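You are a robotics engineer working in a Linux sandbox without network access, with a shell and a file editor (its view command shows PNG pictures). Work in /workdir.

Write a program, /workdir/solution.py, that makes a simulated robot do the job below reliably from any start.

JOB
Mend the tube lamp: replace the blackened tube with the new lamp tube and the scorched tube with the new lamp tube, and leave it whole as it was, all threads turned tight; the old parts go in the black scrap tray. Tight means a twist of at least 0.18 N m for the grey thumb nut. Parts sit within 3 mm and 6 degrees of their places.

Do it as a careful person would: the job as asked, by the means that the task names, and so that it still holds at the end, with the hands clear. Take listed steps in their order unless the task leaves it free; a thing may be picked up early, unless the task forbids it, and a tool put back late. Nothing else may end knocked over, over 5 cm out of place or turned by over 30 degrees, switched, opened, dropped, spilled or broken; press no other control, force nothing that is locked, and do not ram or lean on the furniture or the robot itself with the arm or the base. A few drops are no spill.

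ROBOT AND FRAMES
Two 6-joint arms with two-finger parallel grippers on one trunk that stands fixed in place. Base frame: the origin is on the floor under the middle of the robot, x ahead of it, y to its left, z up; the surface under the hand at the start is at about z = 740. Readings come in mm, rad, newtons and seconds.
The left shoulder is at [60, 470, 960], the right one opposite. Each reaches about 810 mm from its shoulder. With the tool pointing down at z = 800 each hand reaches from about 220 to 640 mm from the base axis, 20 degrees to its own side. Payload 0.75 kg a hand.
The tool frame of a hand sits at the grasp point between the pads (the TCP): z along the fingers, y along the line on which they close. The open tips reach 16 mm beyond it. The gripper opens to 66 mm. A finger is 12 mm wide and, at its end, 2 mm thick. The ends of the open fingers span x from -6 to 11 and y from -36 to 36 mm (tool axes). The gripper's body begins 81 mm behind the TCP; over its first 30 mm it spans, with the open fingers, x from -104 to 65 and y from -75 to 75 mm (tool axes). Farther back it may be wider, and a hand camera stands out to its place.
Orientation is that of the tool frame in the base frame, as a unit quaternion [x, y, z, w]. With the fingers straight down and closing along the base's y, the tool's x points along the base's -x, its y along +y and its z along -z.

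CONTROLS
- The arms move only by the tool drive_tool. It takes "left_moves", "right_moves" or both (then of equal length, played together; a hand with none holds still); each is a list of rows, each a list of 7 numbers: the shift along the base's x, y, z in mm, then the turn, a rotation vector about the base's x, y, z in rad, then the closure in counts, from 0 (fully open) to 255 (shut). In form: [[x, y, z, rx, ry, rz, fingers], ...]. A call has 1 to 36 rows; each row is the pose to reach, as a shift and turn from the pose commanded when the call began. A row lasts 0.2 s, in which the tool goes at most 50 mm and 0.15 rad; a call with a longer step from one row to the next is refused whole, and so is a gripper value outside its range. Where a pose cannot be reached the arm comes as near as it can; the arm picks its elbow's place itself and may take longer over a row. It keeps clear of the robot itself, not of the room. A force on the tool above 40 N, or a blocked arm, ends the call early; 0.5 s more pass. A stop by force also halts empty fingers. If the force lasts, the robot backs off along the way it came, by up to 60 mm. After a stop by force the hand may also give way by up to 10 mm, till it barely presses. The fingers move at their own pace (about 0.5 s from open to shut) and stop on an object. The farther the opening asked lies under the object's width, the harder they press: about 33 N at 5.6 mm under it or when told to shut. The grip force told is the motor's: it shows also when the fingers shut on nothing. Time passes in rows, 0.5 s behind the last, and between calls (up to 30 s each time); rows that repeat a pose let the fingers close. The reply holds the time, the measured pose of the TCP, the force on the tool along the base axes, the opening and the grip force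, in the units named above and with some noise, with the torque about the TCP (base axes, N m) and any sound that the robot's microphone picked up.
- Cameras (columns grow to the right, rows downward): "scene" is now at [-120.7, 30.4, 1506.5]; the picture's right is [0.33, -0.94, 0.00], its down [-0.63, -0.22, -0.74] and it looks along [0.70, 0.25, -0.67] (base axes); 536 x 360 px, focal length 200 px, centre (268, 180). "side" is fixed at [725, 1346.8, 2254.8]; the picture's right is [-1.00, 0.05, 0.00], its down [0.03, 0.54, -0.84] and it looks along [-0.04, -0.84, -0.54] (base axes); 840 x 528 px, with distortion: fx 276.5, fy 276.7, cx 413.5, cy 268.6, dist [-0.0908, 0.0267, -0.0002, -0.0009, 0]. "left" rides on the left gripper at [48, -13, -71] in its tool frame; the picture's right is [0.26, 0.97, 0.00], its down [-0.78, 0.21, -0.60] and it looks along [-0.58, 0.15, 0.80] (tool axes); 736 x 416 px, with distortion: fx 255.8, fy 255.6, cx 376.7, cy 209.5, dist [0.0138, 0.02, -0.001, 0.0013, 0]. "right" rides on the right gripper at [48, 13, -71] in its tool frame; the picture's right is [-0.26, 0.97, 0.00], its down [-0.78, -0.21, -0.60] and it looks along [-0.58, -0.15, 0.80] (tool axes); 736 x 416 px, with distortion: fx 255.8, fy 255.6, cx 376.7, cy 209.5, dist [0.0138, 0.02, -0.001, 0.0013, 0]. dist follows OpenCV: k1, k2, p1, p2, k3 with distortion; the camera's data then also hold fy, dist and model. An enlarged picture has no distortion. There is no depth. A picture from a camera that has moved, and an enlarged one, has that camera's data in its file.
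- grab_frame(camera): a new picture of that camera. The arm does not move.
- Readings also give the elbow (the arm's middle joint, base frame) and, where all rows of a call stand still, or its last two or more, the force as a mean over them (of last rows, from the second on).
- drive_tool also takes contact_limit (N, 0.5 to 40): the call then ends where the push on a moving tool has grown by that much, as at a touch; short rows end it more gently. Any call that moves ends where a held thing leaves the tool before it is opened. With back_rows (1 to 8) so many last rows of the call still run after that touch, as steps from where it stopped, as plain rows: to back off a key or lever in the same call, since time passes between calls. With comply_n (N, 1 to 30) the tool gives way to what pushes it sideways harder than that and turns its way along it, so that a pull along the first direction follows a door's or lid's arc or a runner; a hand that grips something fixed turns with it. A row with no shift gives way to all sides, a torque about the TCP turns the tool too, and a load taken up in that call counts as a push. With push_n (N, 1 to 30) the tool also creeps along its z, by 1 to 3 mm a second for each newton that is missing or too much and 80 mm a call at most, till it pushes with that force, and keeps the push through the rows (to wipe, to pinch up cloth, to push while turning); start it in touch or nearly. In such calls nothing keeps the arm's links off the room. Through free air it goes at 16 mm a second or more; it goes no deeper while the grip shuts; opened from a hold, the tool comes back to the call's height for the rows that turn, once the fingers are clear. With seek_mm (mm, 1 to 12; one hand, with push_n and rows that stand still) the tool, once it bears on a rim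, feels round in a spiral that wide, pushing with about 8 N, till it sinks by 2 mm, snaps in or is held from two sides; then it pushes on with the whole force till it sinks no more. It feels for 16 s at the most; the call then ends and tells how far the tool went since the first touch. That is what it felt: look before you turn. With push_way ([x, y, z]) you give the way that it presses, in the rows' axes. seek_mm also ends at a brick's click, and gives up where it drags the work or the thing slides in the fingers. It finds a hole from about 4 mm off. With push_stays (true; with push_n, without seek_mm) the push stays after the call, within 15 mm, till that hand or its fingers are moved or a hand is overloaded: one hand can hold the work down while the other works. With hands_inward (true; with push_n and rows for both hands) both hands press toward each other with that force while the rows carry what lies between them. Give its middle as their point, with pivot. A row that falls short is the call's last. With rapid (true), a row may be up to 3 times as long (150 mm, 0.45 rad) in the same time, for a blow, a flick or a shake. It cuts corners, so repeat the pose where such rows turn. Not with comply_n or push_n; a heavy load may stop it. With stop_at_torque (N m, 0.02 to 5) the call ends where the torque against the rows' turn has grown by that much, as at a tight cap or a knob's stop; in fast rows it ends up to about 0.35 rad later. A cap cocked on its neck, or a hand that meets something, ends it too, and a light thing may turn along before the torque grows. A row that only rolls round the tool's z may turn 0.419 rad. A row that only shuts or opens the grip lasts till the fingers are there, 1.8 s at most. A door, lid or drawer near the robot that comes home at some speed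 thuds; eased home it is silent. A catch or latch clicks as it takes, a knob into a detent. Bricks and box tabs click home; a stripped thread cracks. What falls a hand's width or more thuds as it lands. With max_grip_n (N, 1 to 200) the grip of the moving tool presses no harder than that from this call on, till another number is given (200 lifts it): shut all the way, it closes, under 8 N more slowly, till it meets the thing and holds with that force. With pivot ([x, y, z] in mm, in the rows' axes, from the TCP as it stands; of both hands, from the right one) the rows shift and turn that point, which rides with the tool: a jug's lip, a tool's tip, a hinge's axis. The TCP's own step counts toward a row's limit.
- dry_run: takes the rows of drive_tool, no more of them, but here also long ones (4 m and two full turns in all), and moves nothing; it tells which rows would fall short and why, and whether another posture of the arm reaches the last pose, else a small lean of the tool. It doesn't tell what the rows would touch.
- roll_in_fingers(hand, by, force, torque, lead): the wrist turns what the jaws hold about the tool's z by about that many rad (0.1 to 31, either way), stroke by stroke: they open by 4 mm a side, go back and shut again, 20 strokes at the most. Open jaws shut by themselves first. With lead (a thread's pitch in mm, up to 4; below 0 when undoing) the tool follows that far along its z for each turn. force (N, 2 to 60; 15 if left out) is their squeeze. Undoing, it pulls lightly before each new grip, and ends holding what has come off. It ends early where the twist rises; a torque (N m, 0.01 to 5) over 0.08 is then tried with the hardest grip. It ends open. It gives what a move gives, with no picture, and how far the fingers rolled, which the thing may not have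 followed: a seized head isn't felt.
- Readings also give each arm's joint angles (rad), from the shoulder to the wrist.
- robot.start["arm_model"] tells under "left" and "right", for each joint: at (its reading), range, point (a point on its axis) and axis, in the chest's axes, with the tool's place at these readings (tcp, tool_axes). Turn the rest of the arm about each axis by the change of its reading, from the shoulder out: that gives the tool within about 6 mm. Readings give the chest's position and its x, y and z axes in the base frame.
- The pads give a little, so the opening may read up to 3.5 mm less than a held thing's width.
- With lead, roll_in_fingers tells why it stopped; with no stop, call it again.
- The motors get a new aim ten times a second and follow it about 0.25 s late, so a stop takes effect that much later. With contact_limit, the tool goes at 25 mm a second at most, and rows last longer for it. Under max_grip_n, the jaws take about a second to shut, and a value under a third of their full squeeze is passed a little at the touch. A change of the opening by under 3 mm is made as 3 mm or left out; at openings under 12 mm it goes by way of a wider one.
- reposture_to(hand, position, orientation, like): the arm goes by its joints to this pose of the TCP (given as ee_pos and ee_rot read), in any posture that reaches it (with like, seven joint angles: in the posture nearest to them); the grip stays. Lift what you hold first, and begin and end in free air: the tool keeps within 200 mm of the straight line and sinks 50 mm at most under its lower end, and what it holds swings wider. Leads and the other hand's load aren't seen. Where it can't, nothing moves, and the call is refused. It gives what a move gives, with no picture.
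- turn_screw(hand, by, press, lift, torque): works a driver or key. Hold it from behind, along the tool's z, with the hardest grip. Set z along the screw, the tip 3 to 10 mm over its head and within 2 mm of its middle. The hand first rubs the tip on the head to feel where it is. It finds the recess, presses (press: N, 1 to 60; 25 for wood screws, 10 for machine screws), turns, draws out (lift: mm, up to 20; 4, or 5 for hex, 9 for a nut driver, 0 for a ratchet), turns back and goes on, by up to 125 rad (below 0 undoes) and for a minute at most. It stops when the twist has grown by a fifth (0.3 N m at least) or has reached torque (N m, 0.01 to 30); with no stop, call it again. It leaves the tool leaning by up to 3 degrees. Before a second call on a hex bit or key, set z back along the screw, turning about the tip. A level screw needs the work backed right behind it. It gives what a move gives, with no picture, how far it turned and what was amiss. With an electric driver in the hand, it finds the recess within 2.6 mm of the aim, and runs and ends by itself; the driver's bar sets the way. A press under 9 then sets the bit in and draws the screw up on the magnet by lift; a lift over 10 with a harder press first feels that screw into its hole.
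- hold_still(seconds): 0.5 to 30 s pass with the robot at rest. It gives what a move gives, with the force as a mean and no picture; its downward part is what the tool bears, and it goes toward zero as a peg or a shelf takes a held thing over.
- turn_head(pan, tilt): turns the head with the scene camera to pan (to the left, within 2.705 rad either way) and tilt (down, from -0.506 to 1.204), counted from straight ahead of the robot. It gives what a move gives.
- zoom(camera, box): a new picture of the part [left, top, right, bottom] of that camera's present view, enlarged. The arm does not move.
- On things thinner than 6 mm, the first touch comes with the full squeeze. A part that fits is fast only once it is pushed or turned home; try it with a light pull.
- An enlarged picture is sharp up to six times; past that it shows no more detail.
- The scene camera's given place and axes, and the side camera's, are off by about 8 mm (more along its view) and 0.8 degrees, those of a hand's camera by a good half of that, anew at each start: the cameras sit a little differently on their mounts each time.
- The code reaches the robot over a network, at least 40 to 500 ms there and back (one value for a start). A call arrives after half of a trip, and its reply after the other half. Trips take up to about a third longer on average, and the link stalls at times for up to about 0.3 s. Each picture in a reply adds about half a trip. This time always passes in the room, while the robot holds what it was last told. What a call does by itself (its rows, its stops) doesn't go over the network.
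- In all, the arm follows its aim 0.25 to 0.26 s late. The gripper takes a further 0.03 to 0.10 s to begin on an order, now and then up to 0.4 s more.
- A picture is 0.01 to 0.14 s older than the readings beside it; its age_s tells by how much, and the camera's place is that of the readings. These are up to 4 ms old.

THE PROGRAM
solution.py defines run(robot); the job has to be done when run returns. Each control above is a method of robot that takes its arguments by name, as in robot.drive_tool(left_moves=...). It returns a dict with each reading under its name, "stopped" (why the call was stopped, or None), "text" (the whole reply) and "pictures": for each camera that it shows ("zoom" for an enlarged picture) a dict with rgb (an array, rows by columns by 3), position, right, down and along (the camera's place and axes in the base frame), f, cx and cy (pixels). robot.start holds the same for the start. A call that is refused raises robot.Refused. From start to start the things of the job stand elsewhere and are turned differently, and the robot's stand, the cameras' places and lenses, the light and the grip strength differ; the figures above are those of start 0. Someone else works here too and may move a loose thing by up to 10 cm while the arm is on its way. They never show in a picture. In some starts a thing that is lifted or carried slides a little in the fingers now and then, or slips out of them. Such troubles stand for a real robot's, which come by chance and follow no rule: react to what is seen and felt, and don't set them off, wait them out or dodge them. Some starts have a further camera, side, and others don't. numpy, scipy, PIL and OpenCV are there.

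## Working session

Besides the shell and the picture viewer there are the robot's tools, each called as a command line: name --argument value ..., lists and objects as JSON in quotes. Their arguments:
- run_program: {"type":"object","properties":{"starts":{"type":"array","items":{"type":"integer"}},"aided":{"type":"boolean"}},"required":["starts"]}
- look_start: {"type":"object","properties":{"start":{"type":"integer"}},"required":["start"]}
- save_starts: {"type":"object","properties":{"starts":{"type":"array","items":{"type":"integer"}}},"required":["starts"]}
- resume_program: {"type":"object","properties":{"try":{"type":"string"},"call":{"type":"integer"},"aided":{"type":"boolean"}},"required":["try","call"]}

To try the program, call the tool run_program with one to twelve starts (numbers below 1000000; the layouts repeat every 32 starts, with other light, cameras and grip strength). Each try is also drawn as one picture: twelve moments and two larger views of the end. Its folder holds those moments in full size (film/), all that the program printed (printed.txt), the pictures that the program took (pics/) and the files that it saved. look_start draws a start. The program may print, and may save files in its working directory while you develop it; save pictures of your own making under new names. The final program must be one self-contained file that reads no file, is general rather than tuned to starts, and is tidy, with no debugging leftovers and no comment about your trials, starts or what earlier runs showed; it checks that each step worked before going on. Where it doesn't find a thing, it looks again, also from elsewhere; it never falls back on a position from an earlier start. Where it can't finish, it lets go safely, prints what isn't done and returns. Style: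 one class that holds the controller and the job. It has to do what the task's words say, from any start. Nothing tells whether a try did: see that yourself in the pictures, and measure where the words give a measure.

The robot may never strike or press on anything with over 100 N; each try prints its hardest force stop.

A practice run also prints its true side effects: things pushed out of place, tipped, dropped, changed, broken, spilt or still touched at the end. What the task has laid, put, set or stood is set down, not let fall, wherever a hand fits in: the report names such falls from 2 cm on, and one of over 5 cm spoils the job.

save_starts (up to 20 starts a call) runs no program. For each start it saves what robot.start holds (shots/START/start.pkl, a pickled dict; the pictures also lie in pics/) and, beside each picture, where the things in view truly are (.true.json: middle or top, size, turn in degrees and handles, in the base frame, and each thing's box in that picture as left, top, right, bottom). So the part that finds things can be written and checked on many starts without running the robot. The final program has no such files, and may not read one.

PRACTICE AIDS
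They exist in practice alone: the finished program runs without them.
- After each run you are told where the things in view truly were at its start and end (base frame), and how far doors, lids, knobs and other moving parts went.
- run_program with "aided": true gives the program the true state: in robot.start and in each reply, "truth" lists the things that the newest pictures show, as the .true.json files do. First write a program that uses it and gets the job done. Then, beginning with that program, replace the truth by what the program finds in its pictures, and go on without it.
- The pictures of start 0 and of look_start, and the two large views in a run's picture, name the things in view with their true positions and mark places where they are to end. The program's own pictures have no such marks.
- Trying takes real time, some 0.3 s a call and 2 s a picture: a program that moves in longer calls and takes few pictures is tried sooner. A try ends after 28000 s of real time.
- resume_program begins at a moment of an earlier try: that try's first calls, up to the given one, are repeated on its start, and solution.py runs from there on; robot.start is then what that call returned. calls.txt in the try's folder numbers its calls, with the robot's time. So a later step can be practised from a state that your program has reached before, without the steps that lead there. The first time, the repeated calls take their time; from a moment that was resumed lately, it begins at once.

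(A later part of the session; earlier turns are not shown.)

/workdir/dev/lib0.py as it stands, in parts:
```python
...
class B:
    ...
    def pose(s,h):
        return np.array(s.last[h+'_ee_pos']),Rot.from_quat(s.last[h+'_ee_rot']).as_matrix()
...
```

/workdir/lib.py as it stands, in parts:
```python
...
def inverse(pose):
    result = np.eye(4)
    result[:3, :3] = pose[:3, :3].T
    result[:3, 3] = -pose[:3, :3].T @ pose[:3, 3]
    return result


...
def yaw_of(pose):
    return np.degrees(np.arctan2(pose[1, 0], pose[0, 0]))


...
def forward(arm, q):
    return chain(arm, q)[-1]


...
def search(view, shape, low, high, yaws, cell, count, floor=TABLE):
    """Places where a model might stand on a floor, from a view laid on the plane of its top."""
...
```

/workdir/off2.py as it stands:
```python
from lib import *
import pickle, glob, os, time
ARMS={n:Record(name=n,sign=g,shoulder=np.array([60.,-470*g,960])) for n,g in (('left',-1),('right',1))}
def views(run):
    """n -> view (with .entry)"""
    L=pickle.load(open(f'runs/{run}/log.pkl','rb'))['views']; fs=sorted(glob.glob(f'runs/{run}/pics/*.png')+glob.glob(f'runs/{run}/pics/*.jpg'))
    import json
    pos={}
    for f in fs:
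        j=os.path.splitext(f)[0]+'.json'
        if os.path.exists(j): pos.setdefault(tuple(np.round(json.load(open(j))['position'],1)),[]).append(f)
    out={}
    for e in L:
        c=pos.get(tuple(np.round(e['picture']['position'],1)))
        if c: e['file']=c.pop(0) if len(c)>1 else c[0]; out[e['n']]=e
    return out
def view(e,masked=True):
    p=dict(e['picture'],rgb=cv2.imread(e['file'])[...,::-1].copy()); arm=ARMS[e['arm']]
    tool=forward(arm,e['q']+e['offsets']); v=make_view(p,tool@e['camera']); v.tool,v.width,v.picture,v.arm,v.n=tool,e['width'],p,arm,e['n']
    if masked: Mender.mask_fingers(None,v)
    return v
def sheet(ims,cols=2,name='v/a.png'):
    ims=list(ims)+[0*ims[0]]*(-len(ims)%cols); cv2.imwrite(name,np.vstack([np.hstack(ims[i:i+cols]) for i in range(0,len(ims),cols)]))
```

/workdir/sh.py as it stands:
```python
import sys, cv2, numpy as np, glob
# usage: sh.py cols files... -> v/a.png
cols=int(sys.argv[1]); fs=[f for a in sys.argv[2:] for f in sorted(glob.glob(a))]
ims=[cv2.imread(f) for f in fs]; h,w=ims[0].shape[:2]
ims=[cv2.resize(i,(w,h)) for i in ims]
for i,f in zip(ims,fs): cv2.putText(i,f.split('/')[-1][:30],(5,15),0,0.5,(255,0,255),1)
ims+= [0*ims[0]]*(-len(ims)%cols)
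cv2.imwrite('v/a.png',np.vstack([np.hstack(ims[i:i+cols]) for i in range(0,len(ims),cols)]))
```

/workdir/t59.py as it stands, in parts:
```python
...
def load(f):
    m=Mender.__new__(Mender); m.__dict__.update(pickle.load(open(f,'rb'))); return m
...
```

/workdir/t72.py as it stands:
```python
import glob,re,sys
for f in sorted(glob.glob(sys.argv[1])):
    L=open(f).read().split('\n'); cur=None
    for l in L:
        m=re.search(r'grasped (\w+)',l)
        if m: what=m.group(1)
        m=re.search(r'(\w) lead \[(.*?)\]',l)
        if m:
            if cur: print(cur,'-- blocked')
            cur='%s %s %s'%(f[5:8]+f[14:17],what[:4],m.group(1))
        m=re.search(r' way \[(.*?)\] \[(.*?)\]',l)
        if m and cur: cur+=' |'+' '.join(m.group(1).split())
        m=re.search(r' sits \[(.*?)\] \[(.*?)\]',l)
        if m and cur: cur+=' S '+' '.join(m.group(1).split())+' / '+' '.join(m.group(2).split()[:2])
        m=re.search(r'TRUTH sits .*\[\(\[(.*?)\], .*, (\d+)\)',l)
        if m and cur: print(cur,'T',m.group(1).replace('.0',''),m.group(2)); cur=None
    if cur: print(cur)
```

```bash
cd /workdir && grep -B7 -A3 -E "lamp has gone|arm was stopped" runs/050_start260/out.txt | grep -vE "gap [0-9.]+$|TRUTH" | cut -c1-175; python3 t72.py 'runs/050_start*/out.txt' | grep hood
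```

```text
[78] l dragged 2.1 t=142 p=[-11.7  -6.3  -0.9] F=[  4.3 -12.8  -8.5] Tz=-0.14 w=17.5 f=33.8
[79] l dragged 0.7 t=144 p=[ 2.8  1.2 -2.4] F=[ -2.2  -1.8 -13.4] Tz=-0.34 w=17.5 f=33.4
  [84] l refine lamp share 0.79 sup 98 sc 59 cov 0.26 sp 0.9 moved [ 1.  -0.6 -0.7] [ 0.5  0.3 -0.8]
plan None [510. 350.] 30.984498977661133 9.194798328142952
CHECKPOINT arrange_bench 85 156.8
  [88] l fix lamp share 0.71 sup 61 sc 27 cov 0.17 sp 0.7 moved [-0.2 -1.1  2.8] [ 0.8 -0.   0.3]
  [90] l fix lamp share 0.57 sup 36 sc 11 cov 0.10 sp 2.3 moved [ 0.7  9.5 -1.3] [-0.2 -0.1 -0.2]
Trying again: the lamp has gone from its place
  [101] l fix lamp share 0.79 sup 73 sc 36 cov 0.20 sp 0.7 moved [-0.2 -9.2 -0.8] [-0.8  0.1  0.2]
  [103] l fix lamp share 0.72 sup 59 sc 30 cov 0.16 sp 0.8 moved [ 0.  -0.3  0.7] [ 0.5 -0.4 -0. ]
  [105] l fix lamp share 0.68 sup 44 sc 19 cov 0.12 sp 2.4 moved [ 0.2 -0.5 -1.3] [-0.2  0.4 -0.2]
--
      loose 23.7 0.82 tight 22.3 0.80
  [590] l held hood share 0.80 sup 39 sc 22 cov 0.18 sp 1.4 moved [ 0.2  0.  -0.3] [-0.3 -0.   0.4]
[592] l lead [-0.7 -0.9 35.7] t=1192 p=[  0.6  -1.  169.8] F=[ 7.5 -8.4 -2.2] Tz=0.0 w=17.5 f=32.9
[593] l way [-0.  -0.7 25.9] [0.1 0.1 0.1] short 1.9 t=1194 p=[  1.2  -0.9 159.9] F=[-0.1 -2.2  3.9] Tz=0.01 w=17.5 f=32.9
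[594] l way [ 1.3 -0.3 20.4] [ 0.2 -0.1  0.2] short 6.4 t=1196 p=[  2.5  -0.6 154.5] F=[ 1.1 -2.2 15.1] Tz=0.02 w=17.5 f=33.1
Trying again: the hood doesn't go down
    <601> stopped in row 11 (left hand): the force on the tool passed its limit at 40 N (the readings are from after the stop); the commanded pose is now the measured one
Trying again: the left arm was stopped
      loose 32.8 0.88 tight -4.5 0.38
  [612] l held hood share 0.88 sup 48 sc 33 cov 0.21 sp 1.6 moved [-0.9 -0.4 -0.5] [-0.7  6.6 -1. ]
[614] l down 1 t=1229 p=[-0.4 -0.4  0.1] F=[-3.8  1.4  4.7] Tz=-0.05 w=17.5 f=33.4
--
[737] l done up 1.79 twist 0.02 t=1464 p=[-2.8  0.5 21.4] F=[ 5.2 -2.6  0.5] Tz=0.01 w=24.8 f=9.9
  [740] l refine lamp share 0.84 sup 50 sc 33 cov 0.14 sp 1.0 moved [-0.1 -0.1 -0.1] [0. 0. 0.]
[744] l done up 0.86 twist 0.04 t=1479 p=[-1.3  0.5 19.3] F=[ 7.7 -4.5 -3.3] Tz=0.01 w=24.8 f=9.7
  [747] l refine lamp share 0.88 sup 52 sc 34 cov 0.14 sp 1.0 moved [0.  0.1 0. ] [0.  0.  0.1]
[751] l done up -0.07 twist 0.11 t=1494 p=[-3.4  4.6 18.9] F=[2.9 0.1 0.4] Tz=0.09 w=18.6 f=8.6
  [758] l fix lamp share 0.63 sup 41 sc 10 cov 0.11 sp 0.6 moved [ -8.6 -16.    1. ] [ 0.1  0.1 -3.1]
  [760] l fix lamp share 0.77 sup 43 sc 24 cov 0.12 sp 0.5 moved [ 0.2 23.4 -1. ] [-0.2 -0.  -0.2]
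Trying again: the lamp has gone from its place
  [771] l fix lamp share 0.70 sup 61 sc 29 cov 0.17 sp 0.7 moved [-0.4 -0.8  0.5] [0.2 0.1 0.3]
  [773] l fix lamp share 0.74 sup 41 sc 19 cov 0.11 sp 2.1 moved [ 0.3 -0.9 -0.2] [-0.1 -0.  -0.1]
  [775] l fix lamp share 0.74 sup 50 sc 28 cov 0.14 sp 1.5 moved [ 0.3  0.5 -0.5] [-0.2  0.1 -0.1]
050260 hood l |0.7 1.7 32.2 -- blocked
050260 hood l |0.6 0.9 31.6 -- blocked
050260 hood l |0.7 0.5 31.1 -- blocked
050260 hood l |-0. 2.1 33. -- blocked
050260 hood l |-0. 1.3 31.5 -- blocked
050260 hood l |-0. -0.7 25.9 |1.3 -0.3 20.4 -- blocked
050260 hood l |-1. 0.3 23.1 |-1.1 -0.4 12.8 |-1. -0.2 1.3 S 1.2 0.4 0.5 / 0. 0.2 T 1, -32, 52 0
050275 hood l |2.5 -1.2 21.7 |2.7 -0.5 20.2 -- blocked
050275 hood l |0.8 0.7 31. -- blocked
050275 hood l |-0.1 1.9 31.1 -- blocked
050275 hood l |0.5 1.1 30.9 -- blocked
050275 hood l |0.4 1.8 30.6 -- blocked
050275 hood l |0.5 1.8 30.8 -- blocked
050275 hood l |1. -0.1 23. |0.2 -0.9 12.2 |0.3 0.8 0.5 S 0.3 0.5 0.5 / 0.4 0.1 T 0, -33, 52 0
050285 hood l |-0.4 -0.3 24.4 |-0.3 0.1 14.9 |-0.2 1.6 -0.5 S 0. 1.4 -0.7 / 0.5 0.4 T -1, -32, 52 0
```

```bash
cd /workdir && cat > t79.py <<'E'
from t59 import *
run='runs/050_start260'; L=pickle.load(open(run+'/log.pkl','rb')); m=load(run+'/state_reflector.pkl')
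np.set_printoptions(precision=2)
for e in L['moves']:
    if 592<=e['n']<=613:
        a=getattr(m,e['arm']); T=forward(a,e['q']+a.offsets); print(e['n'],e['arm'],T[:3,3].round(),(inverse(m.lamp.pose)@T)[:3,3].round(),e['q'],e['F'],e['free'])
print(m.hood.place[:3,3],yaw_of(m.hood.place),m.lamp.pose[:3,3],yaw_of(m.lamp.pose))
E
./py t79.py; sed -n 596,606p runs/050_start260/calls.txt; ./py sh.py 2 runs/050_start260/d0590_* runs/050_start260/d0612_* runs/050_start260/d0088_* runs/050_start260/d0090_*
```

```text
592 left [433. 105. 909.] [ -0.  -2. 169.] [ 0.78  0.63  1.13  0.01  1.35 -1.07] [7.5, -8.4, -2.2] True
593 left [433. 105. 899.] [  0.  -2. 159.] [ 0.78  0.64  1.15  0.01  1.32 -1.08] [-0.1, -2.2, 3.9] False
594 left [432. 104. 894.] [  1.  -2. 154.] [ 0.78  0.65  1.16  0.01  1.31 -1.07] [1.1, -2.2, 15.1] False
595 left [432. 108. 901.] [ -3.  -4. 162.] [ 0.77  0.65  1.13  0.02  1.36 -1.07] [1.9, -1.6, -15.8] False
596 left [431. 108. 902.] [ -3.  -4. 163.] [ 0.77  0.65  1.13  0.02  1.37 -1.06] [-1.3, 0.8, -11.9] False
599 right [ 290. -559. 1063.] [674.  76. 327.] [-0.37 -0.37  1.94 -0.02  1.57 -0.32] [-1.6, -0.1, -4.1] False
600 right [ 291. -560. 1060.] [674.  77. 324.] [-0.37 -0.37  1.95 -0.02  1.56 -0.32] [0.2, 1.5, 3.2] True
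602 left [417. 122. 902.] [-11. -22. 163.] [ 0.77  0.63  1.16  0.03  1.43 -0.97] [1.7, -0.4, -11.9] False
605 right [ 292. -560. 1067.] [674.  77. 331.] [-0.37 -0.37  1.93 -0.02  1.58 -0.32] [-0.6, 0.2, -4.4] False
606 right [ 292. -560. 1067.] [674.  77. 331.] [-0.37 -0.37  1.93 -0.02  1.58 -0.32] [-1.0, 0.0, -3.7] True
607 right [ 291. -560. 1067.] [674.  77. 331.] [-0.37 -0.37  1.93 -0.02  1.58 -0.32] [-1.5, 0.3, -3.1] jump
608 right [ 289. -560. 1060.] [675.  75. 324.] [-0.38 -0.37  1.95 -0.02  1.57 -0.32] [-0.1, -0.1, 3.3] True
609 left [420. 122. 929.] [-12. -19. 190.] [ 0.76  0.63  1.07  0.03  1.53 -0.94] [3.9, -1.9, -15.0] True
610 left [419. 122. 929.] [-12. -20. 189.] [ 0.76  0.62  1.09  0.03  1.52 -0.94] [12.4, -11.5, -8.3] jump
611 left [512. 350. 821.] [-257.   -5.   80.] [ 0.27  0.57  1.56 -0.01  0.97 -0.04] [1.1, -0.9, 1.2] True
613 left [510. 351. 794.] [-257.   -7.   53.] [ 0.27  0.56  1.7  -0.01  0.73 -0.02] [8.2, -2.3, -6.2] True
[510.  350.  651.5] -20.0 [434.25 105.33 739.58] -108.71696577070959
596 1199.5 s drive_tool
597 1201.0 s drive_tool
598 1202.1 s drive_tool
599 1203.4 s drive_tool
600 1204.6 s drive_tool
601 1207.4 s drive_tool
602 1208.7 s drive_tool
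603 1210.1 s drive_tool
604 1211.2 s drive_tool
605 1212.5 s drive_tool
606 1213.7 s drive_tool
```

View /workdir/v/a.png

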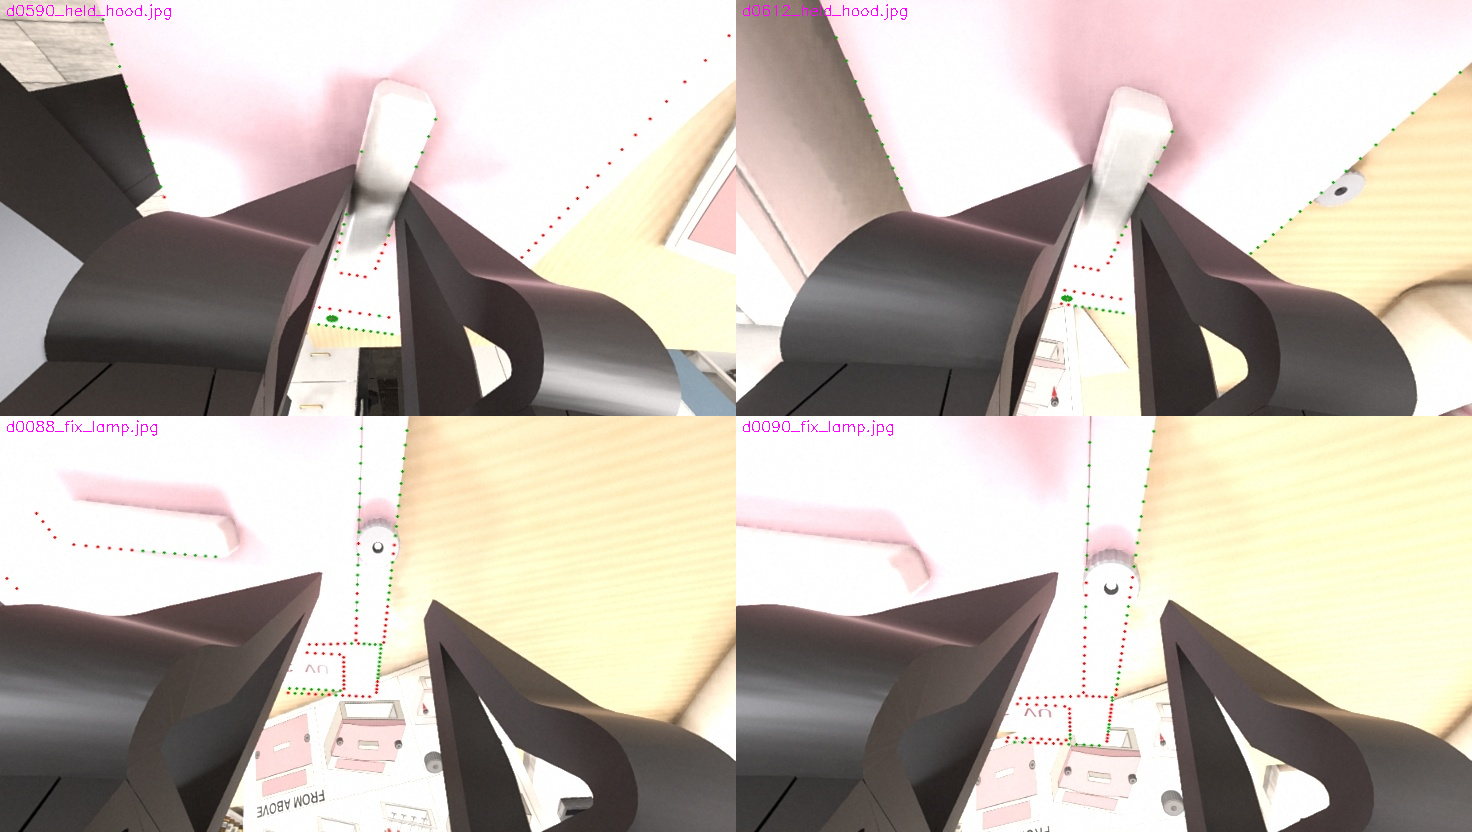

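```bash
cd /workdir; ls runs/050_start275/pics | wc -l; ls runs/050_start275/film | head -30 | tr '\n' ' '; python3 - <<'E'
import re
for s in (260,275):
    L=open(f'/workdir/runs/050_start{s}/out.txt').read().split('\n'); i=[k for k,l in enumerate(L) if 'CHECKPOINT reflector' in l][0]; j=[k for k,l in enumerate(L) if 'CHECKPOINT hood' in l][0]
    for l in L[i:j]:
        if re.search('lead|way|fix lamp',l) and s==275: print(re.sub(r' t=\d+ p=\[.*?\]| Tz.*','',l)[:130])
E
```

```text
464
00_0s.png 01_42s.png 02_117s.png 03_176s.png 04_247s.png 05_350s.png 06_550s.png 07_770s.png 08_951s.png 09_1114s.png 10_1376s.png 11_1575s.png   [542] l fix lamp share 0.86 sup 180 sc 120 cov 0.33 sp 0.2 moved [-1.1 -0.9 -0.2] [0.4 0.3 0.3]
[559] l lead [-0.  -1.3 34.6] F=[ 1.  -1.5 -4.7]
[560] l way [ 2.5 -1.2 21.7] [-0.1 -0.  -0.2] short -2.3 F=[ 3.4 -3.4  3.5]
[561] l way [ 2.7 -0.5 20.2] [ 0.3 -0.2 -0.4] short 6.2 F=[ 1.3 -2.6 14.9]
[566] l lead [ 0.6 -0.1 36.2] F=[ 0.3 -0.8 -4.5]
[567] l way [ 0.8  0.7 31. ] [ 0.3 -0.4 -0.2] short 7.0 F=[ 2.1 -1.6 14.8]
[573] l lead [ 0.1 -1.8 34.8] F=[ 3.1 -3.7 -4.3]
[574] l way [-0.1  1.9 31.1] [ 0.4 -0.4  0.2] short 7.1 F=[ 1.8 -3.1 15.2]
[579] l lead [-0.5 -0.7 35.1] F=[ 9.7 -9.  -1.9]
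[580] l way [ 0.5  1.1 30.9] [ 0.4 -0.1  0.1] short 6.9 F=[ 1.2 -0.4 13.1]
[584] l lead [ 0.5  0.  35.1] F=[ 9.4 -8.3 -3.5]
[585] l way [ 0.4  1.8 30.6] [ 0.7 -0.1 -0.1] short 6.6 F=[-5.   4.1 12.4]
[590] l lead [-1.2  0.2 35.8] F=[10.4 -8.6 -2.6]
[591] l way [ 0.5  1.8 30.8] [ 0.7 -0.5  0.3] short 6.8 F=[ 1.9 -0.8 14.8]
  [609] l fix lamp share 0.87 sup 177 sc 119 cov 0.33 sp 0.2 moved [-4.8 -3.  -0.5] [-0.3 -0.2 -2.2]
[624] l lead [-0.3 -1.1 35.3] F=[ 8.4 -8.3 -2.3]
[625] l way [ 1.  -0.1 23. ] [-0.2 -0.  -0.4] short -1.0 F=[ 1.2 -1.3  0.8]
[626] l way [ 0.2 -0.9 12.2] [-0.2  0.1 -0. ] short -1.8 F=[ 1.3 -2.1  1.5]
[627] l way [0.3 0.8 0.5] [-0.   0.1 -0. ] short 3.5 F=[-1.2  0.6  6.6]
```

```bash
cd /workdir && cat mk.sh final.sh && wc -l src/*.py
```

```text
#!/bin/bash
# usage: mk.sh dev/xN.py [state.pkl] -> solution.py with dev tail
cat src/[a-y]_*.py dev/devlib.py > lib.py; cp lib.py solution.py
if [ -n "$2" ]; then python3 -c "
import base64,zlib,sys; print('STATE=%r'%base64.b64encode(zlib.compress(open('$2','rb').read())))" >> solution.py; fi
cat $1 >> solution.py; python3 -m py_compile solution.py
#!/bin/bash
# final build -> $1 (default solution.py)
out=${1:-solution.py}
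{ cat src/[a-y]_*.py | grep -v '#D$'; printf '\n\ndef run(robot):\n    Mender(robot).mend()\n'; } > $out
python3 -m py_compile $out && python3 chk.py $out; wc -l $out; awk 'length>120' $out | wc -l
   258 src/a_geo.py
   283 src/b_vision.py
   177 src/c_models.py
   392 src/d_ctl.py
   263 src/e_find.py
   188 src/f_plan.py
   692 src/g_job.py
  2253 total
```

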